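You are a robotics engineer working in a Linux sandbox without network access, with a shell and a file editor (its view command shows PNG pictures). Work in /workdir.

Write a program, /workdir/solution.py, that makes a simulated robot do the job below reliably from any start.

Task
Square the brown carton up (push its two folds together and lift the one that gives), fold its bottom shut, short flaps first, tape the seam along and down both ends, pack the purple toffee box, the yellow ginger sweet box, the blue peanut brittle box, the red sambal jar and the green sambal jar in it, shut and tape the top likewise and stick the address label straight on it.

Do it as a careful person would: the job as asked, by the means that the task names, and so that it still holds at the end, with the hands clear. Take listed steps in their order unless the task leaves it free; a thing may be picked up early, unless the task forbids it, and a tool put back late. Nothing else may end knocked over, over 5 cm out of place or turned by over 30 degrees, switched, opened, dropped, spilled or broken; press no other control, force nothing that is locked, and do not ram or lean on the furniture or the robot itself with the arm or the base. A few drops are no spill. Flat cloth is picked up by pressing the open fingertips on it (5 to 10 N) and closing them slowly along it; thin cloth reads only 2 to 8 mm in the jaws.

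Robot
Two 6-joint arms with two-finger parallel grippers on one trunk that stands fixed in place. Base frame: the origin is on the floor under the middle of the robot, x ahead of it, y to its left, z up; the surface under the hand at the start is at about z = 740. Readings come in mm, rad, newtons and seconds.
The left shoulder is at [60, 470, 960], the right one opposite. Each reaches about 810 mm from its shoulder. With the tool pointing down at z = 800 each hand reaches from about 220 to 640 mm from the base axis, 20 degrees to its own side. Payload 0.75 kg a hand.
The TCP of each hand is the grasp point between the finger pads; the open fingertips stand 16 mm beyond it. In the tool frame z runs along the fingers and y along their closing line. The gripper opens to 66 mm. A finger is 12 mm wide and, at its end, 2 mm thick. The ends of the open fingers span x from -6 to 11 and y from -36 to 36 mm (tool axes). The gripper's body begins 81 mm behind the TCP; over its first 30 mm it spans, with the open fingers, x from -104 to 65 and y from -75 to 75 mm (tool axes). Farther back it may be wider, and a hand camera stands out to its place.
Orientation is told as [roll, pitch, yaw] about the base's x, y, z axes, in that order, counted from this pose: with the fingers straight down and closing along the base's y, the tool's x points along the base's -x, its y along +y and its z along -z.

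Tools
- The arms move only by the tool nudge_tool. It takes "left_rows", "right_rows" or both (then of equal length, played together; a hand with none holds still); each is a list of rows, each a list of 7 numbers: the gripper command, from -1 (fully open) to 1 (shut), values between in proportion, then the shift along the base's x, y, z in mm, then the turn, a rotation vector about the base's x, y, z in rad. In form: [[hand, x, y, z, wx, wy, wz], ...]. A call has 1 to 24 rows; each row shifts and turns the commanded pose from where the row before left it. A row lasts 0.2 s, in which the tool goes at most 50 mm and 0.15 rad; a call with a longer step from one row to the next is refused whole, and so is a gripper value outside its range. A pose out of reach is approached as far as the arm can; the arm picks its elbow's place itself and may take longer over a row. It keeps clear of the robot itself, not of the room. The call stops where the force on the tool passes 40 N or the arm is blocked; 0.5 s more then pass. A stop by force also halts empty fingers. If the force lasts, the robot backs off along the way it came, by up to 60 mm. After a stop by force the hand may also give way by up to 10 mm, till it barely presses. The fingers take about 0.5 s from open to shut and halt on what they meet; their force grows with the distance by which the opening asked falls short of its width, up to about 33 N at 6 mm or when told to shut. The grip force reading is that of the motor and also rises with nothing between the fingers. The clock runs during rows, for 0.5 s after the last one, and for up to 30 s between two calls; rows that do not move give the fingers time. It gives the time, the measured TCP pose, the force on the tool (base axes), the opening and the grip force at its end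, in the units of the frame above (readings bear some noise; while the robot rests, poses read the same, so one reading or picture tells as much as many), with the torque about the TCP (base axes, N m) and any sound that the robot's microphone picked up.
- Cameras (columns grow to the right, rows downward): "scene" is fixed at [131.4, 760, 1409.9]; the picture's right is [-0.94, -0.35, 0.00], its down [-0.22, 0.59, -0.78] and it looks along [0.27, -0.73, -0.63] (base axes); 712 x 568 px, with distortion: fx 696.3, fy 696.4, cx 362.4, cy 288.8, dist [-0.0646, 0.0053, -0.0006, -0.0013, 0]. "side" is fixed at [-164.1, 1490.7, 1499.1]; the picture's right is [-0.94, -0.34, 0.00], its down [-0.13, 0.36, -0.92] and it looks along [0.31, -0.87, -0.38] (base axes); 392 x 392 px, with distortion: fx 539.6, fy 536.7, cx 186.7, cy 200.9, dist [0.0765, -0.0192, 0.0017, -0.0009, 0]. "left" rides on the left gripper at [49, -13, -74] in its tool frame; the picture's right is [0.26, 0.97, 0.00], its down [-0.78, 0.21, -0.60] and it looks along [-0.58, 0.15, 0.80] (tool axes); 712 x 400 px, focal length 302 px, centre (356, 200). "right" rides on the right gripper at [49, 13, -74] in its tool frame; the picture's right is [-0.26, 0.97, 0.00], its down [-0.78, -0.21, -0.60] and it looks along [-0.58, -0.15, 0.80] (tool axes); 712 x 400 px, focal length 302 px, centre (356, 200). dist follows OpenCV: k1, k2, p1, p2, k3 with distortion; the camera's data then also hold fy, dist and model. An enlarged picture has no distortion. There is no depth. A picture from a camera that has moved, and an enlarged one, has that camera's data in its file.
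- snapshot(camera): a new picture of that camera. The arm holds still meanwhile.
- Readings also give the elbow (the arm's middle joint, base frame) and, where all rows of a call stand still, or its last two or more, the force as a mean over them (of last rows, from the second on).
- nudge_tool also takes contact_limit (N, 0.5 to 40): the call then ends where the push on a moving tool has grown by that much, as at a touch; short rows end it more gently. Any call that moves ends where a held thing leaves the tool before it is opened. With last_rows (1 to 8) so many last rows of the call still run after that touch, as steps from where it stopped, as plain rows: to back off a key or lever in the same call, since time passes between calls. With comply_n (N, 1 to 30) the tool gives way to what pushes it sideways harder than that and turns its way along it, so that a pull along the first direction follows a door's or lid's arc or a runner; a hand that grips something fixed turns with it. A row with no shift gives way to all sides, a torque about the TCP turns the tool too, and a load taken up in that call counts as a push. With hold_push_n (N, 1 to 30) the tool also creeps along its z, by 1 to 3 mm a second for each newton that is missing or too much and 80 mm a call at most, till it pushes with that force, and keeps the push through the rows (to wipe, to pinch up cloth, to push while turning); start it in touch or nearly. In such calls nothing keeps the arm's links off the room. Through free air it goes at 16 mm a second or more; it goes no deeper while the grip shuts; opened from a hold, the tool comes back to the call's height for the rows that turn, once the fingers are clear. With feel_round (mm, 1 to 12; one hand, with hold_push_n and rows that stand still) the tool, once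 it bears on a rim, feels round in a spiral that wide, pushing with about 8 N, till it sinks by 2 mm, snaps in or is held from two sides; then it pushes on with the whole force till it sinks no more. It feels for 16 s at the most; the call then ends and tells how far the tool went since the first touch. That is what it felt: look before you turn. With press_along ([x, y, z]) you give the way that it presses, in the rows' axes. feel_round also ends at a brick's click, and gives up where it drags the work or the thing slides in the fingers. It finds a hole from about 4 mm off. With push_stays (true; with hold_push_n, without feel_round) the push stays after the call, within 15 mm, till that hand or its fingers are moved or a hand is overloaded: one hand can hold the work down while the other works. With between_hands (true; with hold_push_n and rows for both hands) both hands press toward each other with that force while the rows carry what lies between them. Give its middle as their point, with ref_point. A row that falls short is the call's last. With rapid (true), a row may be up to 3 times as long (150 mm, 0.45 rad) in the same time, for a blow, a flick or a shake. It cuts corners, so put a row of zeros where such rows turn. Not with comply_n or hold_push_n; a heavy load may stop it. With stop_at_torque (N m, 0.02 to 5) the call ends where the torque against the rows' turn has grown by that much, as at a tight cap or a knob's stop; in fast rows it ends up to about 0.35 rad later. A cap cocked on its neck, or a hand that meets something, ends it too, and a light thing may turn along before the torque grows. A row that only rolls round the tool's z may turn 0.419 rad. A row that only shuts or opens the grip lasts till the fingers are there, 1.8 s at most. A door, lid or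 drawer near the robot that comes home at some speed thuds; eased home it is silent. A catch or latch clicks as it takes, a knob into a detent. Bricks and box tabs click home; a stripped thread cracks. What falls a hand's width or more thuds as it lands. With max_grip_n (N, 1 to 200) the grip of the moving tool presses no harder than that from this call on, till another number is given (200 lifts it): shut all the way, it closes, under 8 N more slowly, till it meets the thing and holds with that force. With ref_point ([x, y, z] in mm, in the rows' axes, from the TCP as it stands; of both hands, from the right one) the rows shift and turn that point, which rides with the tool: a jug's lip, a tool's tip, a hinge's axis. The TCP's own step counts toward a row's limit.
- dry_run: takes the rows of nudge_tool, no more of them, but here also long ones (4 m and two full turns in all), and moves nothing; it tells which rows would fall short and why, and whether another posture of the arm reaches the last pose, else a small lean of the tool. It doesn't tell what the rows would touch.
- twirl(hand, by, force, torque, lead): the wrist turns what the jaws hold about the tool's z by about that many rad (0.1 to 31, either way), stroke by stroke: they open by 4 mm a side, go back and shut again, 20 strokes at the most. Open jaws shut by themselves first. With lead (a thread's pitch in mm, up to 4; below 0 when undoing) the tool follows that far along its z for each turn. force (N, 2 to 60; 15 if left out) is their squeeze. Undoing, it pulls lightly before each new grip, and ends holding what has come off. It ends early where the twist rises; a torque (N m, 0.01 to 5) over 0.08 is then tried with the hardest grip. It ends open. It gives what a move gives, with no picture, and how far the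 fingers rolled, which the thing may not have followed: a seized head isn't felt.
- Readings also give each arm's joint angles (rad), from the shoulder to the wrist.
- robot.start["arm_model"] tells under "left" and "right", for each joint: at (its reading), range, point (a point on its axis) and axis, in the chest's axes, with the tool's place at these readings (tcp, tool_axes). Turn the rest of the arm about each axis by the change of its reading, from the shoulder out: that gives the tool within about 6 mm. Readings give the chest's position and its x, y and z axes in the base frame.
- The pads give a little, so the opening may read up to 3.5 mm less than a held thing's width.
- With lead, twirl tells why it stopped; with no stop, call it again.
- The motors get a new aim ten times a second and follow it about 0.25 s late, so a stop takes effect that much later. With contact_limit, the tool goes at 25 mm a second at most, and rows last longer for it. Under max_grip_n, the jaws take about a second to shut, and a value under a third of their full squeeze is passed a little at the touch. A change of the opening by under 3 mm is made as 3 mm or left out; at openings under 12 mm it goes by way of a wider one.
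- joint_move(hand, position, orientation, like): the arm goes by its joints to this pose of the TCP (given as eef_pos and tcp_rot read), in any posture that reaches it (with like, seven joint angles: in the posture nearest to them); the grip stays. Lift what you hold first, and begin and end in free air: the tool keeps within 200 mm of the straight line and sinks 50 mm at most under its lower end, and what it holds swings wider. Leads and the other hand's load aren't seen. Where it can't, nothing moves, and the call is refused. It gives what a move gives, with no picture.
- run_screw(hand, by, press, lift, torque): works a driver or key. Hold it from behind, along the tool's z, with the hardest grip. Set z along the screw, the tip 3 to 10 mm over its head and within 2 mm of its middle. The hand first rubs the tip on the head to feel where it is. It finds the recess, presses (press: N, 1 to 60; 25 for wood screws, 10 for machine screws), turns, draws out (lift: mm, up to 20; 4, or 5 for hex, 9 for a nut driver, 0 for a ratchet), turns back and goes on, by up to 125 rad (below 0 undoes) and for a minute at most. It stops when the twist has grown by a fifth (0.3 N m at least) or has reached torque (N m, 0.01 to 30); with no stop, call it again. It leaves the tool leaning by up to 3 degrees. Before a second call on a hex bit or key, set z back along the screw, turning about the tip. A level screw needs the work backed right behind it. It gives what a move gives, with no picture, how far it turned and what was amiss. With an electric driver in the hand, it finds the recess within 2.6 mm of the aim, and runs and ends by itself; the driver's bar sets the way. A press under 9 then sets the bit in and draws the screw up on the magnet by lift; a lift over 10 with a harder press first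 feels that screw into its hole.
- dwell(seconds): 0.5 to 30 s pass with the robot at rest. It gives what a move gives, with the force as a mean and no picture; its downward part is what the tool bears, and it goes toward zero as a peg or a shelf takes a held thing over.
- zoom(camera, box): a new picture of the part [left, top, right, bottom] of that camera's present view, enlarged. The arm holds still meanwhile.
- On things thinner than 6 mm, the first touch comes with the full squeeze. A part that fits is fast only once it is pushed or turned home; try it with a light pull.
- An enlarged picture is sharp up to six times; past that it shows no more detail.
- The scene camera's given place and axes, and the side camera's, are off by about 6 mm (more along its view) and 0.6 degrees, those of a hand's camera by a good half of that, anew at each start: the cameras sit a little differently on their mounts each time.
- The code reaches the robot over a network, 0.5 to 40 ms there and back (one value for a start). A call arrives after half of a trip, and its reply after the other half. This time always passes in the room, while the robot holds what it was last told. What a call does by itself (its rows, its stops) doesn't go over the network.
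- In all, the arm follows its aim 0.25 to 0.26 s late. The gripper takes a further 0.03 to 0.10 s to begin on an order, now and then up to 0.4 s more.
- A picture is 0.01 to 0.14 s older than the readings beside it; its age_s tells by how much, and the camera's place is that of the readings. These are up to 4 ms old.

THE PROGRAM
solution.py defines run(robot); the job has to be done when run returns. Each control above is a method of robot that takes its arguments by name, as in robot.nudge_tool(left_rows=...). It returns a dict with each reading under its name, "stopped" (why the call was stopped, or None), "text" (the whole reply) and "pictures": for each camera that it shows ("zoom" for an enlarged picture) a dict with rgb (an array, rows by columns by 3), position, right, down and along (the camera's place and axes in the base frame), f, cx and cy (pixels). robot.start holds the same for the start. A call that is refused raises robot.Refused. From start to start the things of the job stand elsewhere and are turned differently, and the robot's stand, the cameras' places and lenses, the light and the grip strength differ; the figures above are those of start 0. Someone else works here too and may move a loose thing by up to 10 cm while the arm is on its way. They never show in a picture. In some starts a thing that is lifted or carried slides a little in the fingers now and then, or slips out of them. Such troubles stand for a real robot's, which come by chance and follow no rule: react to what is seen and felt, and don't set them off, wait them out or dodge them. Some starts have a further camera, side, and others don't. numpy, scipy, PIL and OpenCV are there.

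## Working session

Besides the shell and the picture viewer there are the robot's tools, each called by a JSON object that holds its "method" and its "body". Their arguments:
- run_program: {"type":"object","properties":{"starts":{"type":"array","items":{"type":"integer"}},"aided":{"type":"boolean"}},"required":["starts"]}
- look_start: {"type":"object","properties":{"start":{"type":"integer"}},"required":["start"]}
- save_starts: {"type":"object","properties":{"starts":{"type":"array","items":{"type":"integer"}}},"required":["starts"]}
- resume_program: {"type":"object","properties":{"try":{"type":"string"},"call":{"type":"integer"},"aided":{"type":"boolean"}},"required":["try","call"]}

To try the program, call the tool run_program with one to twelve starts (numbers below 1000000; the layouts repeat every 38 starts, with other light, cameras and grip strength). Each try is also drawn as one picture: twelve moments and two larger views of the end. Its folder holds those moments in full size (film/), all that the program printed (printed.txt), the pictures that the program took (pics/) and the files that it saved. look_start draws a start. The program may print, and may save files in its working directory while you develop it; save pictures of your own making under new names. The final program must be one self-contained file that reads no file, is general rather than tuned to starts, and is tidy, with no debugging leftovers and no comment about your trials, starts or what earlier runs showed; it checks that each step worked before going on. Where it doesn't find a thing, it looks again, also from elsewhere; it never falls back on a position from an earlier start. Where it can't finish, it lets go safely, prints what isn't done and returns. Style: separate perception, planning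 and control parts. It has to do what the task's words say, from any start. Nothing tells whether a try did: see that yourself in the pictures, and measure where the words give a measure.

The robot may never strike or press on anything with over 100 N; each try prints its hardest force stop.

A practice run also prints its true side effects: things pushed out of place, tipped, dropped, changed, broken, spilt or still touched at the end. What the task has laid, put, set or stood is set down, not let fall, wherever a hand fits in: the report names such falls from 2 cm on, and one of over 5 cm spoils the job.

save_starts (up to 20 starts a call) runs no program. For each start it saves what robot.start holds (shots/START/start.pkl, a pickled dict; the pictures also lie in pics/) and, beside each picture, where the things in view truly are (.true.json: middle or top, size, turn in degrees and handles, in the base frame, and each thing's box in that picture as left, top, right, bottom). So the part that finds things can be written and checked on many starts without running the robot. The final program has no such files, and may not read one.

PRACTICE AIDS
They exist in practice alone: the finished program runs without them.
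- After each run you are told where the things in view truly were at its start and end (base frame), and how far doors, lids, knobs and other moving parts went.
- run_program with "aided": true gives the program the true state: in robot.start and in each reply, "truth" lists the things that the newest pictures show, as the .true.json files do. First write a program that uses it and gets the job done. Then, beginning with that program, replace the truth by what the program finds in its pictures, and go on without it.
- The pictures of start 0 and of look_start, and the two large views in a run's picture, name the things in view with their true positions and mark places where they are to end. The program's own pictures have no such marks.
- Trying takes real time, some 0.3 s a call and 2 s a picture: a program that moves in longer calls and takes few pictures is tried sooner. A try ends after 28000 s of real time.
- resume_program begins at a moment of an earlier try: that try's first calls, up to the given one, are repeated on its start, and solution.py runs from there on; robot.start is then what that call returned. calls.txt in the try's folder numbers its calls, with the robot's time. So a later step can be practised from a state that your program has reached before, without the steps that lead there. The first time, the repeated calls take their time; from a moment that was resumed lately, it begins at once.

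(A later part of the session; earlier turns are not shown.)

```bash
cd /workdir; cat src/22_models*
```

```text
def liking(**weights):
    """How much each colour class speaks for a thing. What isn't named speaks against it, but for DARK."""
    return np.array([{"dark": 0, **weights}.get(name, -1) for name in COLOURS], np.float32)


class Evidence:
    """Pictures, weighed for one kind of thing."""

    def __init__(self, views, weights):
        self.views = views
        self.maps = [weights[view.colours] for view in views]

    def score(self, parts):
        total = 0.0
        for view, weights in zip(self.views, self.maps):
            window, mask = view.outline(parts)
            if mask.size:
                total += cv2.mean(weights[window], mask)[0] * cv2.countNonZero(mask)
        return total

    def support(self, parts):
        """How many pixels within the outlines speak for the thing, and their share of those that tell anything."""
        seen = np.concatenate([weights[window][mask > 0] for weights, (window, mask)
                               in zip(self.maps, (view.outline(parts) for view in self.views))] + [[]])
        pro, contra = seen[seen > 0].sum(), -seen[seen < 0].sum()
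        return pro, pro / (pro + contra + 1)


def best_values(score, start, steps, stiffness=0.0, rounds=2):
    """The values near `start` that score best; `stiffness` holds them near it."""
    start, steps = np.asarray(start, float), np.asarray(steps, float)
    x = np.zeros(len(start))
    for size in 0.5 ** np.arange(rounds):
        simplex = x + size * np.vstack([np.zeros(len(x)), np.eye(len(x))])
        x = minimize(lambda v: np.sum(stiffness * v ** 2) - score(start + v * steps), x, method="Nelder-Mead",
                     options=dict(initial_simplex=simplex, xatol=0.04, fatol=np.inf, maxfev=60 * len(x),
                                  adaptive=len(x) > 4)).x
    return start + x * steps


def slab(centre, size):
    return np.tile(box_corners(size) + centre, (3, 1))


def drum(centre, diameter, height):
    ring = np.array([heading(a) for a in np.arange(12) * np.pi / 6]) * diameter * 0.512
    return np.vstack([ring - Z * height / 2, ring + Z * height / 2]) + centre


class Thing:
    """A rigid thing on the table. Each of its layers is a list of convex solids with the colours to be seen there.

    It counts as found if the pictures bear out the first `telling` of them.
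    """

    lies = inverted = False
    lookalike, telling, table = None, 1, (-np.inf, np.inf)

    def __init__(self, name, size, layers, period=np.pi, middle=0.0):
        self.name, self.size, self.period, self.middle = name, vec(*size), period, middle
        self.layers = [(np.array(solids), weights) for solids, weights in layers]
        self.place, self.yaw, self.level, self.score = None, 0.0, TABLE, 0.0

    @property
    def round(self):
        return self.period == 0

    @property
    def pose(self):
        return self.place, rot_z(self.yaw)

    def block(self):
        return Block(self.place + Z * self.size[2] / 2, self.size, self.yaw)

    def _parts(self, solids, values):
        return solids @ rot_z(0.0 if self.round else values[2]).T + at_height(values, self.level)

    def _guesses(self, views, region):
        (x0, y0), (x1, y1) = region
        grid = np.stack(np.meshgrid(np.arange(x0, x1, 5.0), np.arange(y0, y1, 5.0), [self.level + self.size[2] - 2]), -1)[:, :, 0]
        votes = np.array([self.layers[0][1][view.colours_at(grid)] for view in views])
        votes = np.where(votes > 0, 3 * votes ** 2, votes).sum(axis=0) / ((votes != 0).sum(axis=0) + 1)
        near, around = (cv2.GaussianBlur(np.maximum(votes, 0).astype(np.float32), (0, 0), self.size[:2].min() / k) for k in (16, 7))
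        votes = near - around
        if self.lookalike and self.lookalike.place is not None:
            votes[self.lookalike.block().distance(grid.reshape(-1, 3)).reshape(votes.shape) < 15] = -np.inf
        for _ in range(6):
            peak = grid[np.unravel_index(votes.argmax(), votes.shape)]
            votes[np.linalg.norm(grid - peak, axis=2) < self.size[:2].min() * 0.6] = -np.inf
            yield self._turns(peak, 15 * DEG)

    def _turns(self, middle, step):
        yaws = [0.0] if self.round else np.arange(0, self.period, step)
        return [vec(*(middle - heading(yaw) * self.middle)[:2], yaw) for yaw in yaws]

    def surroundings(self):
        """The least and greatest x and y of the part of the table that is near the thing."""
        middle = np.clip(self.place[:2], *self.table)
        return np.clip(middle - 135, *self.table), np.clip(middle + 135, *self.table)

    def locate(self, views, region=None):
        """Looks for the thing within a region or near its place; tells whether it is there."""
        region = region or self.surroundings()
        layers = [(Evidence(views, weights), solids) for solids, weights in self.layers]

        def score(values):
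            return sum(evidence.score(self._parts(solids, values)) for evidence, solids in layers)

        def refined(guess):
            return best_values(score, guess, (10, 10, 0.15))

        guesses = [max(group, key=score) for group in self._guesses(views, region)]
        best = max(map(refined, guesses + ([] if self.place is None else [vec(*self.place[:2], self.yaw)])), key=score)
        best = max(best, refined(max(self._turns(flat(best) + heading(best[2]) * self.middle, 5 * DEG), key=score)), key=score)
        pixels, share = np.min([evidence.support(self._parts(solids, best)) for evidence, solids in layers[:self.telling]], axis=0)
        DEV.found(self, pixels, share)
        if pixels < 150 or share < 0.55 or norm(np.clip(best[:2], *region) - best[:2]) > 40 + self.middle:
            return False
        self.place, self.score = at_height(best, self.level), score(best)
        self.yaw = 0.0 if self.round else self.yaw + wrap(best[2] - self.yaw, self.period)
        return True


RIVALS = dict(purple=-0.5, yellow=-0.5, blue=-0.5, red=-0.3, green=-0.3)


class Box(Thing):
    """A small box. On its side it looks much the same; its width between the fingers tells how it rests."""

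    def __init__(self, name, size):
        colour = name.split()[0]
        self.colour = COLOURS.index(colour)
        body = [slab(Z * size[2] / 2, size)], liking(**{**RIVALS, colour: 1}, white=0, other=0, card=-0.5, cloth=-0.6,
                                                      orange=0.7 if colour == "yellow" else -1)
        print_on_top = [slab(Z * size[2], vec(*size) * (0.9, 0.58, 0))], liking(white=0.5, other=0.2, card=0)
        super().__init__(name, size, [body, print_on_top])

    def tumble(self):
        self.size[1:] = sorted(self.size[1:], reverse=True)

    def examine(self, views):
        return self.locate(views)

    def fits(self, width):
        if abs(width + 1 - self.size[2]) < 4:
            self.size = self.size[[0, 2, 1]]
        return abs(width + 1 - self.size[1]) < 4.5


class Jar(Thing):
    """A jar that stands. After a fall it may be on its lid, or lie with its x toward the lid."""

    def __init__(self, name):
        colour = name.split()[0]
        lid = [drum(Z * 52, 51, 16)], liking(**{**RIVALS, colour: 1}, white=-0.5, other=-0.5)
        whole = liking(**{**RIVALS, "yellow": 0, colour: 1}, white=0.3, other=0.2, card=-0.6)
        super().__init__(name, (51, 51, 60), [lid], period=0)
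        self.colour, self.standing = COLOURS.index(colour), (self.size, self.period, self.layers)
        self.outlines = (Thing(name, (51, 51, 60), [([drum(Z * 30, 50, 60)], whole)], period=0),
                         Thing(name, (60, 51, 51), [([drum(0 * Z, 50, 60) @ rot_y(np.pi / 2).T + Z * 25.5], whole)]))

    @property
    def lies(self):
        return not self.round

    def stand(self):
        self.size, self.period, self.layers = self.standing
        self.inverted = False

    def tumble(self, inverted=False):
        outline = self.outlines[0 if inverted else 1]
        self.size, self.period, self.layers, self.inverted = outline.size, outline.period, outline.layers, inverted

    def examine(self, views):
        """Tells from close pictures whether the jar stands or lies, and at which end the lid is."""
        for outline in self.outlines:
            outline.place, outline.level, outline.score = self.place, self.level, 0.0
            outline.locate(views, self.surroundings())
        DEV.say('outlines', [(round(o.score), o.place.round(), round(o.yaw / DEG), np.round(o.found, 2)) for o in self.outlines])
        if self.outlines[0].score > self.outlines[1].score:
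            self.place = self.outlines[0].place
            self.stand()
            if self._shows_base(views[0]):
                self.tumble(inverted=True)
            return self.locate(views)
        self.tumble()
        if not self.locate(views):
            return False
        self.yaw = max(self.yaw, self.yaw + np.pi, key=lambda yaw: sum(self._glow(view, yaw) for view in views))
        DEV.say('glow', [[round(self._glow(view, yaw)) for view in views] for yaw in (self.yaw, self.yaw + np.pi)], self.yaw / DEG)
        return True

    def _shows_base(self, view):
        """The lid is smooth. Through the base the sambal looks mottled and, if it is green, yellower than the lid."""
        top = np.stack(np.meshgrid(np.arange(-14, 15.0), np.arange(-14, 15.0), self.size[2]), -1)[:, :, 0] + self.place
        hue, _, value = hues(view.rgb_at(top), 1.2)
        mottle = np.median(np.abs(np.log((value + 10) / (cv2.GaussianBlur(value, (0, 0), 2.8) + 10))))
        DEV.say('base', np.median(hue), np.median(value), mottle * 1000)
        return np.median(value) > 80 and (mottle > 0.014 or 50 < np.median(hue) < 98)

    def _glow(self, view, yaw):
        """How bright the jar's colour is round the end that points toward the yaw; it is brighter at the lid."""
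        normals = np.array([mix(Z, heading(yaw + np.pi / 2), a) for a in np.linspace(-1.5, 1.5, 15)])
        points = self.place + Z * 25.5 + normals * 25 + heading(yaw) * np.arange(19.0, 29, 2)[:, None, None]
        seen = (normals @ unit(view.place - self.place) > 0.3) & (view.colours_at(points) == self.colour)
        return float(((view.rgb_at(points).max(axis=2) / 100.0) ** 2 * seen).sum()) * view.focal[0] / norm(view.place - self.place)

    def fits(self, width):
        return abs(width + 1 - self.size[1]) < 4.5


def make_goods():
    return [Box("purple toffee box", (105, 48, 32)), Box("yellow ginger sweet box", (85, 50, 30)),
            Box("blue peanut brittle box", (95, 45, 35)), Jar("red sambal jar"), Jar("green sambal jar")]


class Gun(Thing):
    """The tape gun. Once it has fallen it may lie upside down, with its steel plate on top."""

    telling, upright, has_fallen = 2, True, False

    def __init__(self):
        handle, red = slab((-88, -17, 29), (132, 25, 24)), liking(red=1, other=0)
        body = [handle, drum(vec(35, 9, 29), 109, 48)], liking(red=1, orange=1, card=0.5, other=0)
        super().__init__("tape gun", (307, 125, 58), [body, ([handle, drum(vec(35, 9, 54), 74, 1)], red)], 2 * np.pi, 35.0)
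        handle = slab((-97, 17, 23), (114, 25, 24))
        plate = [(x, y, z) for x, y in ((-40, 33), (-40, -23), (66, -23), (146, 50), (140, 58), (98, 48)) for z in (55, 56, 56, 57)]
        body = [handle, drum(vec(35, -9, 27), 109, 48), plate], liking(red=1, orange=1, card=0.5, white=0.7, other=0.2)
        self.overturned = Thing(self.name, self.size, [body, ([plate], liking(white=1, other=0.3)), ([handle], liking(red=1, other=0, cloth=-0.4))],
                                self.period, self.middle)
        self.overturned.telling = 3

    def locate(self, views, region=None):
        other, region = self.overturned, region or self.surroundings()
        other.place, other.yaw = self.place, self.yaw
        found = super().locate(views, region)
        if self.has_fallen and other.locate(views, region) and (not found or other.score > self.score):
            self.place, self.yaw, self.upright = other.place, other.yaw, False
            return True
        self.upright |= found
        return found


GUN_GRIP, ROLLER, ROLLER_RADIUS = vec(-44, -17, 24), vec(141, -50, 29), 12.0


def gun_seat(pitch, forward=0.0, upward=0.0):
    """The pose of the tape gun in the frame of the tool that holds its handle at this pitch."""
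    axes = frame(mix(-Z, X, pitch), y=-Y).T
    return -axes @ (GUN_GRIP + (forward, 0, upward)), axes


def find_gun_seat(gun, views, tool):
    """How the gun has settled between the fingers."""
    layers = [(Evidence(views, weights), solids) for solids, weights in
              ((gun.layers[0][0], liking(red=1, orange=1, card=0, other=0)), gun.layers[1])]

    def parts(solids, values):
        place, axes = chained(tool, gun_seat(*values))
        return solids @ axes.T + place

    best = best_values(lambda v: sum(e.score(parts(solids, v)) for e, solids in layers), (45 * DEG, 0, 0), (0.08, 4, 3), 30.0, 3)
    pixels, share = layers[0][0].support(parts(layers[0][1], best))
    DEV.say('seat', best[0] / DEG, best[1:], pixels, share)
    if pixels < 5000 or share < 0.8:
        raise Trouble("the tape gun is not in the hand as it should be")
    return gun_seat(*best)


def find_roller(view, gun, axes):
    """By how much, along the given axes, the roller and the tape that runs to it are seen beside where they should be."""
    evidence = Evidence([view], liking(orange=1, card=0.7, red=0.7, other=-0.3, dark=-0.2))
    band = np.vstack([slab(point, (2, 2, 48))[:12] for point in (ROLLER - (9, 6, 0), ROLLER + (-36, 36, 0))])
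    parts = np.array([drum(ROLLER, 22, 48), band]) @ gun[1].T + gun[0]
    starts = [vec(across, up) for across in range(-24, 25, 6) for up in (-6, 0, 6)]

    def score(values):
        return evidence.score(parts + axes @ values)

    best = best_values(score, max(starts, key=score), (3, 3), 3.0)
    pixels, share = evidence.support(parts + axes @ best)
    DEV.say('roller', best, pixels, share)
    return best if share > 0.8 and pixels > 500 else np.zeros(2)


def make_label():
    sheet = [slab(Z * 75, (76, 114, 0))], liking(white=1, other=0, red=0, dark=-0.1)
    inner, outer = ([slab(Z * 75, (76 + rim, 114 + rim, 0))] for rim in (6, 50))
    white = 3.0 * (np.arange(len(COLOURS)) == WHITE)
    return Thing("address label", (76, 114, 75), [sheet, (inner, white), (outer, -white)])


def lies_in_feeder(label, views):
    """Tells whether most of the views show white paper where the label lay."""
    sheet = np.stack(np.meshgrid(np.linspace(-34, 34, 18), np.linspace(-52, 52, 27), label.size[2]), -1) @ rot_z(label.yaw).T + label.place
    DEV.say('feeder', [round(np.mean(view.colours_at(sheet) == WHITE), 2) for view in views])
    return np.median([np.mean(view.colours_at(sheet) == WHITE) for view in views]) > 0.4


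def make_blank():
    """The carton as it lies flat; its x runs from the left fold to the right one."""
    return Thing("flat carton", (410, 271, 12), [([slab(Z * 6, (412, 270, 9))], liking(card=1, orange=0.3, red=0))])


def find_table(views):
    """The least and greatest x and y of the table's top."""
    xs, ys = np.arange(60, 1000, 5.0), np.arange(-1000, 1000, 5.0)
    grid = np.stack(np.meshgrid(xs, ys, [TABLE], indexing="ij"), -1)[:, :, 0]
    seen = np.array([view.colours_at(grid) for view in views])
    top = cv2.morphologyEx(((seen == CLOTH).sum(axis=0) > 0.5 * (seen != DARK).sum(axis=0)).astype(np.uint8),
                           cv2.MORPH_OPEN, np.ones((3, 3), np.uint8))
    rows, columns = np.nonzero(top.sum(axis=1) > 20)[0], np.nonzero(top.sum(axis=0) > 20)[0]
    if not len(rows) or not len(columns):
        raise Trouble("the table was not seen")
    return vec(xs[rows[0]], ys[columns[0]]), vec(xs[rows[-1]], ys[columns[-1]])


class Workplace:
    """What is known of the table and the things on it."""

    def __init__(self):
        self.goods, self.gun, self.label, self.blank = make_goods(), Gun(), make_label(), make_blank()
        self.piece = {thing.name.split()[0]: thing for thing in self.goods}
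        self.low = self.high = self.clutter = self.carton = None
        for thing in self.goods:
            thing.lookalike = self.gun

    @property
    def things(self):
        return [self.gun, self.label] + self.goods + [self.blank] * (self.carton is None)

    def find(self, views, things):
        """Looks all over the table; returns the things that were not found."""
        for thing in things:
            thing.table = self.low, self.high
        return [thing for thing in things if not thing.locate(views, thing.table)]

    def note_clutter(self, points, views):
        """Keeps those points above the table that belong to no known thing, and through which the table is not seen."""
        seen = np.array([view.colours_at(points) for view in views])
        points = points[(seen == CLOTH).sum(axis=0) < 0.3 * (seen != DARK).sum(axis=0)]
        points = points[(points[:, 2] > TABLE + 15) & (points[:, :2] > self.low).all(axis=1) & (points[:, :2] < self.high).all(axis=1)]
        points = points[np.min([thing.block().distance(points) for thing in self.things], axis=0) > 25]
        if len(points) > 4:
            points = points[cKDTree(points).query(points, 4)[0][:, 3] < 45]
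            self.clutter = Cloud(np.vstack([points, points * (1, 1, 0.5) + Z * TABLE / 2])) if len(points) else None

    def level_at(self, point):
        """The height of what a thing rests on there: the table, the flat carton or the floor of the open one."""
        if self.carton is None:
            return TABLE + 12 * (self.blank.block().distance(at_height(point, TABLE + 6)[None])[0] < 0)
        return FLOOR if (np.abs((point - self.carton.centre) @ self.carton.axes)[:2] < (HALF_LENGTH, HALF_WIDTH)).all() else TABLE

    def feeder(self):
        """The label with the feeder that holds it out toward the robot."""
        return Block(self.label.place + self.behind_label() * 14 + Z * 38, (120, 142, 76), self.label.yaw)

    def behind_label(self):
        along = heading(self.label.yaw + np.pi / 2)
        return along * np.sign(along[0])

    def obstacles(self, *but):
        self.clutter = self.clutter and self.clutter.without([thing.block() for thing in self.things])
        things = [thing.block() for thing in self.things if thing not in but and thing is not self.label]
        others = [self.feeder() if self.label not in but else None, self.clutter, self.carton if self.carton not in but else None]
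        return [TABLE_BLOCK] + STAND + things + [other for other in others if other is not None]

    def around(self, thing):
        """What a hand that takes the thing or sets it down keeps clear of."""
        return self.obstacles(thing, self.blank)[1:]
```

```bash
cd /workdir; cat src/50_job*
```

```text
# ======================================================================================================
# The job
# ======================================================================================================

SURVEY = {
    "left": [(0.43, 0.65, 1.09, 0.42, 1.88, -0.8), (0.24, 0.58, 1.38, 0.85, 1.26, -1.88),
             (0.37, -0.12, 2.52, 1.39, 0.67, -2.5), (0.28, 0.44, 1.28, -0.42, 1.88, -1.8),
             (-0.39, 0.96, 0.56, 0.21, 1.84, -1.31), (-0.2, 0.06, 1.66, -0.09, 1.92, -0.56),
             (0.52, 0.78, 0.75, 0.38, 1.66, 1.66), (0.43, 0.77, 0.84, 0.93, 1.58, 1.64),
             (0.0, -0.9, 2.45, 0.07, 0.91, 2.57), (-0.07, -0.55, 2.46, 0.75, 0.51, 2.19),
             (0.39, -0.23, 2.13, 0.57, 0.56, 2.75), (0.06, 0.39, 1.3, 0.02, 1.09, 2.82)],
    "right": [(0.2, 0.13, 1.73, 0.06, 1.49, 0.39), (0.12, -0.08, 1.97, 0.56, 1.02, 0.96),
              (0.03, -0.85, 2.76, 0.71, 0.55, 2.04), (0.48, 0.68, 1.35, 1.06, 1.67, 1.21),
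              (-0.44, 0.03, 1.95, 0.97, 1.19, 0.71), (-1.15, -0.11, 2.55, 0.98, 1.14, 1.01),
              (0.3, 0.31, 1.86, 0.87, 1.42, -0.21), (0.38, 0.65, 0.92, 0.62, 1.62, -0.51),
              (0.37, 0.7, 0.9, 0.41, 1.63, -0.8), (0.27, 0.93, 0.77, 0.59, 1.83, -2.13),
              (0.32, 0.39, 1.35, -0.65, 1.81, -1.86), (-0.46, 0.28, 2.0, 1.13, 0.97, -1.9)]}
UNSEEN = [Block((760, 55, 800), (300, 480, 200)), Block((800, 55, 900), (260, 480, 240)),
          Block((500, 0, 770), (700, 1500, 100))]
WATCH = {"left": (0.05, -0.05, 1.61, 0.36, 1.64, -1.68), "right": (0.0, -0.21, 1.78, 0.27, 1.62, -1.53)}
BLANK_PLACE, BLANK_YAW = vec(395, 15, TABLE), -np.pi / 2
WORK_ZONES = [Block((390, 0, TABLE), (400, 560, 400)), Block((395, 280, TABLE), (150, 130, 400))]
PACK_PLACE, PACK_YAW = vec(370, 70, TABLE), 0.0
GOODS_GRIP, CARRYING_PACE = 14, 25
CREASE_ANGLE = 148


class Job:
    def __init__(self, robot):
        self.rig = Rig(robot)
        self.eyes = Eyes(self.rig)
        self.left, self.right = self.rig.arms
        self.place = Workplace()
        self.work = self.gun_home = self.gun_hand = self.label_hand = None

    def watch(self, *arms):
        """Takes the arms aside, with their cameras on the work."""
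        for arm in arms or self.rig.arms:
            if joint_distance(arm.q, vec(*WATCH[arm.side])) > 0.1:
                arm.open_to(66)
                self.rig.go(arm, WATCH[arm.side], self.place.obstacles())

    def sweep(self, order):
        """Pictures from the postures of the survey."""
        views = []
        for k in order:
            self.rig.swing({arm: [vec(*SURVEY[arm.side][k])] for arm in self.rig.arms})
            self.rig.wait(0.5)
            views += [self.eyes.look(side) for side in SIDES + ("scene",) * (k % 4 == 2)]
        return views

    def survey(self):
        """Looks over the table, calibrates the arms and finds everything."""
        place, order = self.place, range(len(SURVEY["left"]))
        for arm in self.rig.arms:
            arm.open_to(66)
            self.rig.go(arm, SURVEY[arm.side][0], [TABLE_BLOCK] + STAND + UNSEEN)
        views = self.sweep(order)
        points = self.eyes.calibrate(views)
        place.low, place.high = find_table(views)
        missing = place.find(views, place.things)
        if missing:
            missing = place.find(self.sweep(reversed(order)), missing)
        if missing:
            raise Trouble("not found: " + ", ".join(thing.name for thing in missing))
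        place.note_clutter(points, views)
        self.see_label()
        self.work = choose_work_place(place)
        DEV.say('work', self.work, place.low, place.high)

    def look_down(self, arm, point):
        """Pictures of a point from the arm's camera close above it, and from the fixed one."""
        arm.open_to(66)
        obstacles = self.place.obstacles()
        self.rig.go(arm, best_way(arm, viewing_ways(arm, point), obstacles, wanted=30)[2], obstacles)
        self.rig.wait(0.5)
        return [self.eyes.look(arm.side), self.eyes.look("scene")]

    def see_label(self):
        label = self.place.label
        for _ in range(3):
            before = label.place
            if not label.locate(self.look_down(self.right, label.place + Z * label.size[2])):
                self.find_again(label, self.right)
            DEV.say('label', label.place, label.yaw / DEG, label.found)
            if norm(label.place - before) < 25:
                return

    def find_again(self, thing, arm):
        """Looks for a thing that is not where it was, from higher up and then all over the table."""
        self.watch(arm)
        views = self.eyes.look_all()
        if thing.locate(views):
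            return
        for q in SURVEY[arm.side]:
            if arm_clearance(arm, vec(*q), self.place.obstacles()) > 30:
                self.rig.go(arm, q, self.place.obstacles())
                views.append(self.eyes.look(arm.side))
        thing.level = TABLE
        if self.place.find(views, [thing]):
            raise Trouble("the " + thing.name + " was lost")

    def inspect(self, thing):
        """Looks closely, with the nearer hand, at how a piece of goods has come to rest."""
        arm = min(self.rig.arms, key=lambda arm: norm(thing.place - arm.shoulder) + 40 * arm.sign)
        carton = self.place.carton
        self.watch(self.rig.other(arm))
        for _ in range(3):
            before, thing.level = thing.place, self.place.level_at(thing.place)
            if thing.level != FLOOR and thing.examine(self.look_down(arm, thing.place + Z * 30)):
                if norm(flat(thing.place - before)) < 20:
                    break
            elif carton and carton.holds(thing, self.look_down(arm, carton.centre + Z * 60)[0]):
                thing.place = at_height(carton.centre, FLOOR)
                break
            else:
                thing.level = TABLE
                thing.tumble()
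                self.find_again(thing, arm)
        DEV.pk('seen', thing)

    def after_slip(self, thing, arm):
        """Takes the empty hand up and finds what has slipped out of it."""
        thing.place, thing.level = at_height(arm.where, TABLE), TABLE
        thing.tumble()
        arm.open_to(66)
        self.rig.line({arm: shifted(arm.now, Z * 60)})
        self.rig.wait(3)
        DEV.pk('slip', thing)
        self.inspect(thing)

    def pick(self, thing, arm, ways):
        """Lifts a piece of goods by one of `ways(thing)`; returns its pose in the tool's frame, or None if it wasn't there."""
        rig = self.rig
        arm.open_to(66)
        (_, at), _, q = best_way(arm, ways(thing), self.place.around(thing))
        rig.go(arm, q, self.place.obstacles(), 20)
        rig.settle(arm, within=4, tries=1)
        before, yaw = thing.place, thing.yaw
        if not thing.locate([self.eyes.look(arm.side)]):
            self.find_again(thing, arm)
            return self.inspect(thing)
        if norm(thing.place - before) > 15 or abs(thing.yaw - yaw) > 12 * DEG:
            return None
        at = min((poses[1] for _, poses, _ in ways(thing)), key=lambda pose: norm(pose[1] - at[1]))
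        rig.line({arm: shifted(at, Z * 45)})
        rig.settle(arm, within=2.5, tries=2)
        rig.line({arm: at}, 15)
        if arm.miss[2] > -9:
            rig.settle(arm, within=3, tries=1)
            rig.set_fingers({arm: 0}, GOODS_GRIP)
        if not thing.fits(arm.width):
            rig.set_fingers({arm: 66})
            rig.line({arm: shifted(at, Z * 84)})
            return self.inspect(thing)
        p, axes = arm.now
        yaw = thing.yaw + wrap(np.arctan2(-axes[0, 1], axes[1, 1]) - thing.yaw, np.pi)
        origin, own = axes.T @ (thing.place - p) * (1, 0, 1), axes.T @ rot_z(yaw)
        spread = np.linspace(-1, 1, 3)[:, None] * (thing.size[0] - thing.size[1]) / 2 * own[:, 0]
        arm.hold(np.c_[origin + own[:, 2] * thing.size[2] / 2 + spread, [thing.size[1] * 0.6] * 3])
        rig.line({arm: shifted(at, Z * 84)}, 20)
        return origin, own

    def set_down(self, thing, arm, held, places, level=TABLE):
        """Carries what the hand holds to the first of the places (cost, point, yaw) that suits."""
        rig, (origin, axes) = self.rig, held
        turns = np.arange(8) * np.pi / 4 if thing.round else (0,) if thing.lies else (0, np.pi)
        ways = [(cost, [shifted(pose, Z * 84), pose], (point, yaw)) for cost, point, yaw in places for turn in turns
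                for pose in [placed(at_height(point, level), rot_z(yaw + turn) @ axes.T, origin)]]
        (_, at), (point, yaw), q = best_way(arm, ways, self.place.around(thing), tolerance=0.02)
        rig.go(arm, q, self.place.obstacles(thing), 8, CARRYING_PACE)
        rig.line({arm: shifted(at, Z * 20)})
        rig.line({arm: at}, 10)
        rig.settle(arm, within=3, tries=1)
        arm.unload()
        rig.set_fingers({arm: 66})
        thing.place, thing.yaw, thing.level = at_height(point, level), yaw, level
        rig.line({arm: shifted(at, Z * 84)}, 35)

    def draw_nearer(self, thing):
        """Draws a thing that no hand can get round over the table, with the fingertips on its top."""
        rig = self.rig
        arm = min(rig.arms, key=lambda arm: norm(thing.place - arm.shoulder) + 25 * arm.sign)
        self.inspect(thing)
        self.watch(rig.other(arm))
        (_, on, nearer), _, q = best_way(arm, drawing_ways(arm, thing), self.place.around(thing), 0)
        arm.open_to(0)
        rig.go(arm, q, self.place.obstacles(), 15)
        rig.line({arm: shifted(on, Z * 10)})
        rig.settle(arm, within=3, tries=2)
        rig.follow({arm: [on]}, 10, learn=False)
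        rig.press({arm: (-Z, 5)}, 2)
        for share in (0.3, 0.65, 1.0):
            rig.follow({arm: [blend(on, nearer, share)]}, 6, {arm: (-Z, 5)})
        rig.line({arm: shifted(nearer, Z * 70)}, 15)
        thing.place = thing.place + nearer[0] - on[0]
        self.inspect(thing)

    def set_aside(self, thing):
        """Does the next move toward parking a piece of goods upright within the left hand's reach.

        What only the right hand reaches, it first lays on the flat carton.
        """
        place, left = self.place, self.left
        turning = [(left, raising_ways)] * thing.lies + [(left, laying_ways)] * thing.inverted
        choices = turning + [(left, grasp_ways)] + [(self.right, grasp_ways)] * (place.carton is None)
        for arm, ways in choices:
            if can_reach(arm, ways(thing), place.around(thing)):
                break
        else:
            return self.draw_nearer(thing)
        self.watch(self.rig.other(arm))
        try:
            held = self.pick(thing, arm, ways)
            if held and ways is not grasp_ways:
                held = quarter_turned(thing, held)
                (thing.stand if thing.lies else thing.tumble)()
            if held and arm is left:
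                self.set_down(thing, arm, held, parking_places(thing, place, arm, WORK_ZONES))
                if ways is not grasp_ways:
                    self.inspect(thing)
            elif held:
                places = [(0, vec(place.blank.place[0], 10, TABLE), yaw * DEG) for yaw in (135, -45)]
                self.set_down(thing, arm, held, places, TABLE + 13)
        except Slip:
            self.after_slip(thing, arm)

    def clear_room(self):
        """Sets aside what lies where the carton is worked on."""
        goods = self.place.goods
        for _ in range(24):
            todo = [thing for thing in goods if in_the_way(thing, WORK_ZONES) < -2 or thing.level > TABLE or thing.lies or thing.inverted]
            if not todo:
                return self.clear_gun()
            self.set_aside(max(todo, key=lambda t: (t.level, min(in_the_way(t, [o.block()]) for o in goods if o is not t) > 25, t.place[1])))
        raise Trouble("the goods could not be set aside")

    def clear_gun(self):
        """Shifts the tape gun if it lies where the flat carton or the hand at its right fold will be."""
        for _ in range(4):
            shift = way_out_for_gun(self.place)
            if norm(shift) < 15:
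                return
            self.shift_gun(shift)
        raise Trouble("the tape gun could not be moved out of the way")

    def place_blank(self):
        """Brings the flat carton to where it can be squared up."""
        blank = self.place.blank
        for _ in range(5):
            self.watch()
            if not blank.locate(self.eyes.look_all()):
                self.find_again(blank, self.right)
            yaw = BLANK_YAW + wrap(blank.yaw - BLANK_YAW, np.pi)
            if norm(blank.place - BLANK_PLACE) < 20 and abs(yaw - BLANK_YAW) < 5 * DEG:
                return
            with contextlib.suppress(Touch):
                self.drag_blank([(blank.place + (BLANK_PLACE - blank.place) * t, yaw + (BLANK_YAW - yaw) * t ** 2)
                                 for t in np.linspace(0, 1, 7)])
            self.rig.line({arm: shifted(arm.aim, Z * 80) for arm in self.rig.arms})
        raise Trouble("the flat carton could not be put in place")

    def drag_blank(self, track):
        """Drags the flat carton along a track with the fingertips of both hands."""
        rig, paths = self.rig, {}
        for arm in rig.arms:
            (_, *paths[arm]), _, q = best_way(arm, dragging_ways(arm, track), STAND, 0, 20, bend=0.5)
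            arm.open_to(0)
            rig.go(arm, q, self.place.obstacles(), 20)
        rig.line({arm: shifted(paths[arm][0], Z * 8) for arm in rig.arms})
        push = {arm: (-Z, 10) for arm in rig.arms}
        rig.follow({arm: paths[arm][:1] for arm in rig.arms})
        rig.press(push)
        for part in (slice(1, 3), slice(3, 5), slice(5, 7), slice(6, 7)):
            rig.follow({arm: paths[arm][part] for arm in rig.arms}, 15, push)
        self.place.blank.place, self.place.blank.yaw = track[-1]
```

```bash
cd /workdir; cat dev/ta.py; cat dev/lab.py; cat src/60_pack.py; cat dev/wrap.py
```

```text
from lab import *
sol.DEV=sys.modules['wrap']
V=num('130_start83',416,417)
v=V[0]
for px,z in (((145,62),800),((356,160),770)):
    d=v.axes@np.r_[(np.array(px)-v.centre)/v.focal,1];print(v.place+d*(z-v.place[2])/d[2])
for v in V:
    px,_=v.project(vec(201,402,765));print(px);v.rgb=v.rgb.copy();cv2.circle(v.rgb,tuple(px.astype(int)),14,(255,0,255),1)
show(V,780)
from wrap import *
L=pickle.load(open('layouts.pkl','rb'))
def views_of(s):
    views,err,pts=pickle.load(open(f'sv{s}.pkl','rb'))
    gains={src:white_balance([v for v in views if v.source==src]) for src in ('scene',)+SIDES}
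    for v in views:
        v.colours=sort_colours(v.rgb*gains[v.source])
    return views
import json,lib
class _A: pass
def pic(path,errors=None,gains=None):
    d=json.load(open(path[:-4]+'.json'));d['rgb']=cv2.imread(path)[...,::-1];src=path[:-4].split('_')[-1];a=None
    if src in SIDES:
        C=np.column_stack([d['right'],d['down'],d['along']]);R=Rotation.from_matrix(C@lib.CAMR[src].T).as_matrix();p=vec(*d['position'])-R@lib.CAMP[src]
        k=Kinematics(src);S=k.solutions((p,R));a=_A();a.q=S[0] if S else vec(*WATCH[src])
        if not S or joint_margin(a.q)<0: a.q=k.nearest(np.clip(a.q,JOINT_LOW,JOINT_HIGH),(p,R))
    v=View(d,src,a,(gains or {}).get(src,1.0));v.name=path.split('/')[-1]
    if errors: v.place,v.axes=v.corrected(errors[src],Kinematics(src) if a else None)
    return v
def pics(run): return sorted([p for p in glob.glob(f'/workdir/runs/{run}/pics/*.png') if not p.split('/')[-1].startswith('000') and 'zoom' not in p and 'side' not in p],key=lambda p:int(p.split('/')[-1].split('_')[0]))
def job_of(run,step=None):
    f=glob.glob(f'/workdir/runs/{run}/st_{step or "*"}.pkl');return pickle.load(open(sorted(f)[0],'rb'))
def survey_of(run):
    j=job_of(run)[0];V=[pic(p,j.eyes.errors) for p in pics(run)[:27]]
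    gains={src:white_balance([v for v in V if v.source==src]) for src in ('scene',)+SIDES}
    for v in V: v.gains=gains[v.source];v.colours=sort_colours(v.rgb*v.gains)
    return V
PAL=np.array([(0,0,0),(128,128,128),(120,200,255),(170,120,60),(255,255,255),(160,0,200),(255,255,0),(0,0,255),(255,0,0),(0,200,0),(255,140,0)],np.uint8)
def show(V,w=400,out='v.png'):
    ims=[]
    for v in V:
        for im in (v.rgb,PAL[v.colours]):
            h=w*9//16;k=min(w/im.shape[1],h/im.shape[0]);im=cv2.resize(im,None,fx=k,fy=k,interpolation=cv2.INTER_AREA);o=np.zeros((h,w,3),np.uint8);o[:im.shape[0],:im.shape[1]]=im[:h,:w];ims.append(o)
    n=max(1,1600//w);ims+=[ims[0]*0]*(-len(ims)%n)
    cv2.imwrite('/workdir/dev/'+out,np.vstack([np.hstack(ims[i:i+n]) for i in range(0,len(ims),n)])[...,::-1])
def calibrated(run):
    f=f'/tmp/cal_{run}.pkl'
    try: return pickle.load(open(f,'rb'))
    except FileNotFoundError: pass
    V=[pic(p) for p in pics(run)[:27]]
    gains={src:white_balance([v for v in V if v.source==src]) for src in ('scene',)+SIDES}
    for v in V: v.colours=sort_colours(v.rgb*gains[v.source])
    o=Calibration(V,{s:Kinematics(s) for s in SIDES}).errors,gains;pickle.dump(o,open(f,'wb'));return o
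def num(run,*n):
    e,g=calibrated(run);return [pic(glob.glob(f'/workdir/runs/{run}/pics/{k:03d}_*.png')[0],e,g) for k in n]

    def pack(self):
        """Puts the goods into the carton, so that its far end stays free for the flap there."""
        for colour, slot in SLOTS.items():
            thing = self.place.piece[colour]
            for _ in range(10):
                if self.place.level_at(thing.place) > TABLE:
                    break
                try:
                    self.pack_one(thing, slot)
                except Slip:
                    self.after_slip(thing, self.left)
            else:
                raise Trouble("the " + thing.name + " could not be packed")
            self.place.goods.remove(thing)

    def pack_one(self, thing, slot):
        rig, left, place = self.rig, self.left, self.place
        ways = functools.partial(grasp_ways, leans=[(slot.lean + more * DEG, abs(more) / 10) for more in (0, -3, 4)])
        if thing.lies or thing.inverted or not can_reach(left, ways(thing), place.around(thing)):
            return self.set_aside(thing)
        held = self.pick(thing, left, ways)
        if not held:
            return
        level = FLOOR + (place.piece[slot.on].size[2] if slot.on else 0)
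        rig.go(left, best_way(left, [(0, slot.way(place.carton, thing, held, level), None)])[2], place.obstacles(thing), 15, CARRYING_PACE)
        for aside in (0, 7, -7, 13, -13):
            above, entry, low, *rest = slot.way(place.carton, thing, held, level, aside)
            rig.line({left: entry})
            rig.settle(left, within=3, tries=2)
            if rig.feel(left, low, 14):
                break
        else:
            raise Trouble("the hand could not get into the carton")
        rig.settle(left, within=3, tries=1)
        DEV.pk('low', thing)
        rig.follow({left: rest}, 8, learn=False)
        DEV.pk('at', thing)
        left.unload()
        rig.set_fingers({left: thing.size[1] + 12})
        out = shifted(rest[-1], -rest[-1][1][:, 2] * 22)
        rig.follow({left: [out, shifted(low, Z * 25), entry, above]}, 25, learn=False)
        thing.place, thing.yaw, thing.level = at_height(rest[-1][0], level), place.carton.yaw, level
        if not place.carton.holds(thing, self.eyes.look("left")):
            self.inspect(thing)
"""development wrapper: counts calls, keeps the truth, pickles the job after each step"""
import sys,pickle,time,traceback,glob
import sol
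from sol import *
np.set_printoptions(precision=1,suppress=True,linewidth=170)
GIVEUP=True;TRUTH={};FRESH=set()
class Proxy:
    def __init__(s,r,n=0): s._r=r;s.n=n;s.start=r.start;s.Refused=r.Refused;s.t=r.start.get('time',0);s.note(r.start)
    def note(s,o):
        if 'truth' in o:
            FRESH.clear()
            for t in o['truth']: TRUTH[t['name']]=t;FRESH.add(t['name'])
        s.t=o.get('time',s.t);return o
    def __getattr__(s,k):
        f=getattr(s._r,k)
        def g(**kw):
            s.n+=1;o=s.note(f(**kw))
            ex=[l for l in o['text'].split('\n') if 'reach' in l or 'short' in l or l.startswith('heard') and 'rip' not in l]
            if o.get('stopped') or ex: print(f'  [{s.n}]',o.get('stopped') or '',' / '.join(ex)[:200])
            return o
        return g
REC=[]
_take=Rig.take
def take(self,reply):
    _take(self,reply)
    for a in self.arms:
        if a.sent is not None: REC.append((a.side,a.sent.copy(),a.q.copy(),a.force.copy(),np.array(reply[a.side+'_wrist_torque'])))
        if a.sent is not None and not reply.get('stopped'):
            lag=norm(a.read_pose(a.sent)[0]-a.read_pose(a.q)[0])
            if lag>72 and not getattr(a,"idle",0): print(f'  LAG {a.side} {lag:.0f}')
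Rig.take=take
def save(job,name):
    pickle.dump(REC,open('rec.pkl','wb'))
    r=job.rig.robot;held=[o for o in vars(job).values() if getattr(o,'robot',None) is r]
    for o in held: o.robot=None
    pickle.dump((job,r.n,TRUTH),open(f'st_{name}.pkl','wb'))
    for o in held: o.robot=r
def load(spec):
    run,name=spec.split(':');return pickle.load(open(glob.glob(f'/workdir/runs/{run}*/st_{name}.pkl')[0],'rb'))
def tcarton():
    T=TRUTH;c=T.get('brown carton')
    if not c: return ''
    g=lambda n:(f"{T['brown carton '+n]['now']:.0f}" if 'brown carton '+n in T else '?')+('' if 'brown carton '+n in FRESH else '~')
    return f"T{[int(x) for x in c['centre']]} {c['yaw']:.0f}/{c['tilt']} w{g('left wall')},{g('right wall')} B "+' '.join(g(a+' bottom flap') for a in ('left','right','front','back'))+' T '+' '.join(g(a+' top flap') for a in ('left','right','front','back'))
def tthings(job):
    o=''
    for t in job.place.goods+[job.place.blank]:
        n=t.name if 'flat' not in t.name else 'brown carton';T=TRUTH.get(n)
        if T: o+=f" {n[:4]}{t.place[:2].round()}{(t.place-vec(*T['centre'])-(heading(T['yaw']*DEG)*85 if 'brown' in n else 0))[:2].round()}{'' if n in FRESH else '~'}"
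    return o.replace('.','')
def wall():
    w=[(TRUTH[n]['now'] if 'back' not in n else 180-TRUTH[n]['now']) for n in ('brown carton left wall','brown carton right wall','brown carton back wall') if n in FRESH]
    return w[0] if w else -1
def found(t,p,s):
    t.found=(round(float(p)),round(float(s),2))
    if 'gun' in t.name: print('   gunfound',t.found)
def peek():
    sol.JOB.rig.robot.snapshot(camera='scene')
def sq(tag,val,miss):
    j=sol.JOB;I=lambda v:np.round(v).astype(int)
    if tag in 'lawe': peek()
    c=TRUTH['brown carton'];print(tag,val,'R',I(j.right.where),miss,I(j.right.force),'L',I(j.left.where),I(j.left.force),f"th{wall():.0f} t{c['tilt']}",I(c['centre']),c['yaw'])
def mcarton(c=None):
    c=c or sol.JOB.place.carton;I=lambda v:np.round(v).astype(int)
    return f'M{I(c.centre)} yaw{c.yaw/DEG:.0f} cor{c.corner/DEG:.0f} up{I(c.upper/DEG)} lo{I(c.lower/DEG)} sh{getattr(c,"share",0):.2f}'
def seen():
    print('  ',mcarton(),'|',tcarton())
def local(arm):
    c=sol.JOB.place.carton;I=lambda v:np.round(v).astype(int);return f"{arm.side[0].upper()}{I((arm.where-c.centre)@c.axes)}m{I(arm.miss@c.axes)}F{I(arm.force@c.axes)}"
def fl(tag):
    j=sol.JOB;peek();print(' ',tag,local(j.left),local(j.right),tcarton())
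def say(*a): print('  ',*[round(float(x),2) if isinstance(x,(float,np.floating)) else x for x in a])
def true_frame():
    c=TRUTH['brown carton'];m=sol.JOB.place.carton;yaw=m.yaw+wrap(c['yaw']*DEG-m.yaw,np.pi);R=rot_z(yaw);p=vec(*c['centre'])
    return p+R[:,1]*85*np.sign((m.centre-p)@R[:,1]),R
def tp(tag):
    j=sol.JOB;peek();r=j.right;o=''
    if 'red tape gun' in FRESH:
        g=TRUTH['red tape gun'];C=vec(*g['centre']);G=r.now[1]@j.gun_hand.seat[1]
        G=rot(cross(G@unit([93.6,17,0]),unit(C-vec(*g['handles'][0]))))@G;p,R=true_frame()
        o=f"true{np.round((C+G@vec(141,-50,0)-p)@R).astype(int)} ax{np.round(G[:,2]@R/DEG).astype(int)[[0,2]]} t{np.arctan2(G[:,0]@R[:,0],-G[2,0])/DEG:.0f}"
    t=tcarton().split(' T ')[0]
    print(' ',np.round(tag).astype(int) if isinstance(tag,tuple) else tag,local(r).split('F')[0],'f',r.felt@j.place.carton.axes,o,f'w{r.width:.0f}',t.split(' w')[0],news())
HEARD=[0]
def news():
    h=sol.JOB.rig.heard;o=h[HEARD[0]:];HEARD[0]=len(h);return o.replace('heard:','')
def snap(*c):
    for x in c: sol.JOB.rig.robot.snapshot(camera=x)
def main(robot,resume=None,until=None,then=None,steps=None):
    sys.stdout=open('log.txt','w',buffering=1);t0=time.time();todo=[f.__name__ for f,_ in STEPS]
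    if resume:
        job,n,T=load(resume);TRUTH.update(T);p=Proxy(robot,n)
        for o in vars(job).values():
            if hasattr(o,'robot'): o.robot=p
        for a in job.rig.arms: a.read(robot.start);a.held_width=getattr(a,'held_width',0);a.source=getattr(a,'source',None)
        name=resume.split(':')[1]
        if not hasattr(job,'gun_home'): job.gun_home=None
        if type(job.place.gun) is Thing:
            o=job.place.gun;g=job.place.gun=Gun();g.place,g.yaw=o.place,o.yaw
            for t in job.place.goods: t.lookalike=g
        for t in job.place.things+list(job.place.piece.values()): t.table=job.place.low,job.place.high
        if not hasattr(job,'work'): job.work=WORK_PLACES[0]
        name={'place_blank':'clear_room'}.get(name,name)
        for g in getattr(job.place,'piece',{}).values(): g.colour=COLOURS.index(g.name.split()[0])
        if not hasattr(job.place,'piece'):
            G=make_goods();job.place.piece={g.name.split()[0]:g for g in G}
            for o in job.place.goods: g=job.place.piece[o.name.split()[0]];g.place,g.yaw,g.level=o.place,o.yaw,o.level
            job.place.goods=[job.place.piece[o.name.split()[0]] for o in job.place.goods]
        if job.place.label.place[0]>850: job.place.label.place=at_height(T['address label']['centre'],TABLE)
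        if name in todo: todo=todo[todo.index(name)+1:]
    else: p=Proxy(robot);job=Job(p)
    if steps is not None: todo=steps
    sol.DEV=sys.modules[__name__];sol.JOB=job
    try:
        for name in todo:
            getattr(job,name)();save(job,name);print(f'== {name} call {p.n} sim {p.t:.0f} real {time.time()-t0:.0f}',tcarton())
            if name==until: break
        if then: then(job);save(job,'then');print('== then',p.n)
    except Exception:
        import traceback as tb;e=sys.exc_info();print('FAIL',repr(e[1])[:160],'@',' > '.join(f'{f.name}:{f.lineno}' for f in tb.extract_tb(e[2])[1:]));save(job,'fail');print('== fail',p.n)
        for c in ('scene',): p.snapshot(camera=c);print(tcarton())
        if GIVEUP: job.give_up();print('gave up')
def zoom(half=150):
    j=sol.JOB;v=j.eyes.look('scene');px,d=v.project(j.place.carton.centre);h=half*v.focal[0]/d
    j.rig.robot.zoom(camera='scene',box=[int(x) for x in np.clip((px[0]-h*1.2,px[1]-h,px[0]+h*1.2,px[1]+h),0,(711,567,711,567))])
def cl(pose):
    j=sol.JOB;peek();T=TRUTH;I=lambda v:np.round(v).astype(int)
    f=[T[n] for n in FRESH if 'back' in n and 'flap' in n or 'front' in n and 'flap' in n];w=[T[n] for n in FRESH if 'wall' in n]
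    if not f or not w or 'brown carton' not in FRESH: return print('  ?')
    s=vec(*f[0]['axis']);s*=np.sign(s@pose[1][:,0]);z=vec(*w[0]['axis']);z*=np.sign(z@pose[1][:,2]);R=frame(z,x=s);c=vec(*T['brown carton']['centre'])+R[:,1]*86.8
    p,A=j.left.now;tips=[(p+A@vec(2.5,k*34,16)-c)@R for k in (-1,1)]
    print('  err',I(c-pose[0]),'rot',I(rotvec(R@pose[1].T)@pose[1]/DEG),'L',I(tips[0]),I(tips[1]),'R',I((j.right.where-c)@R),'F',I(j.left.force),I(j.right.force))
def pk(tag,thing):
    j=sol.JOB;snap('left' if tag=='out' else 'scene');T=TRUTH[thing.name];c=j.place.carton
    if tag in('slip','seen'): return print('  SLIP' if tag=='slip' else '  seen',thing.name,j.left.where if tag=='slip' else (thing.place,thing.size,round(thing.yaw/DEG)),T['centre'],T['yaw'],T['tilt'],thing.name in FRESH)
    I=lambda v:np.round(v).astype(int)
    print(' ',thing.name[:4],tag,local(j.left),f'w{j.left.width:.0f}',I((vec(*T['centre'])-c.centre)@c.axes),T['yaw'],T['tilt'],'' if thing.name in FRESH else '~',tcarton().split(' w')[0])

def zoomat(p,half=110,src='scene'):
    j=sol.JOB;v=j.eyes.look(src);px,d=v.project(p);h=half*v.focal[0]/d
    j.rig.robot.zoom(camera=src,box=[int(x) for x in np.clip((px[0]-h*1.2,px[1]-h,px[0]+h*1.2,px[1]+h),0,(711,567,711,567))])
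def lb(tag):
    j=sol.JOB;r=j.right;I=lambda v:np.round(v).astype(int);zoomat(r.where+r.now[1][:,2]*30 if tag!='end' else j.place.carton.centre+Z*50);T=TRUTH['address label']
    print(' ',tag,'R',I(r.where),I(r.miss),I(r.force),f'w{r.width:.1f}',I(T['centre']),T['yaw'],T['tilt'],T['foot_top_z'],'' if 'address label' in FRESH else '~',I(TRUTH['label feeder']['centre']))
def wallzoom(k=-1):
    c=sol.JOB.place.carton;zoomat(c.at(110*k,0,35),70)
def gn(tag):
    j=sol.JOB;r=j.right;I=lambda v:np.round(v).astype(int);zoomat(at_height(r.where,TABLE+120),220);T=TRUTH['red tape gun'];d=vec(*T['centre'])-vec(*T['handles'][0])
    print(' ',tag,'R',I(r.where),I(r.miss),I(r.force),f'w{r.width:.1f}',I(T['centre']),T['yaw'],T['tilt'],T['foot_top_z'],'down',round(np.arcsin(-d[2]/norm(d))/DEG),'' if 'red tape gun' in FRESH else '~',news())
```

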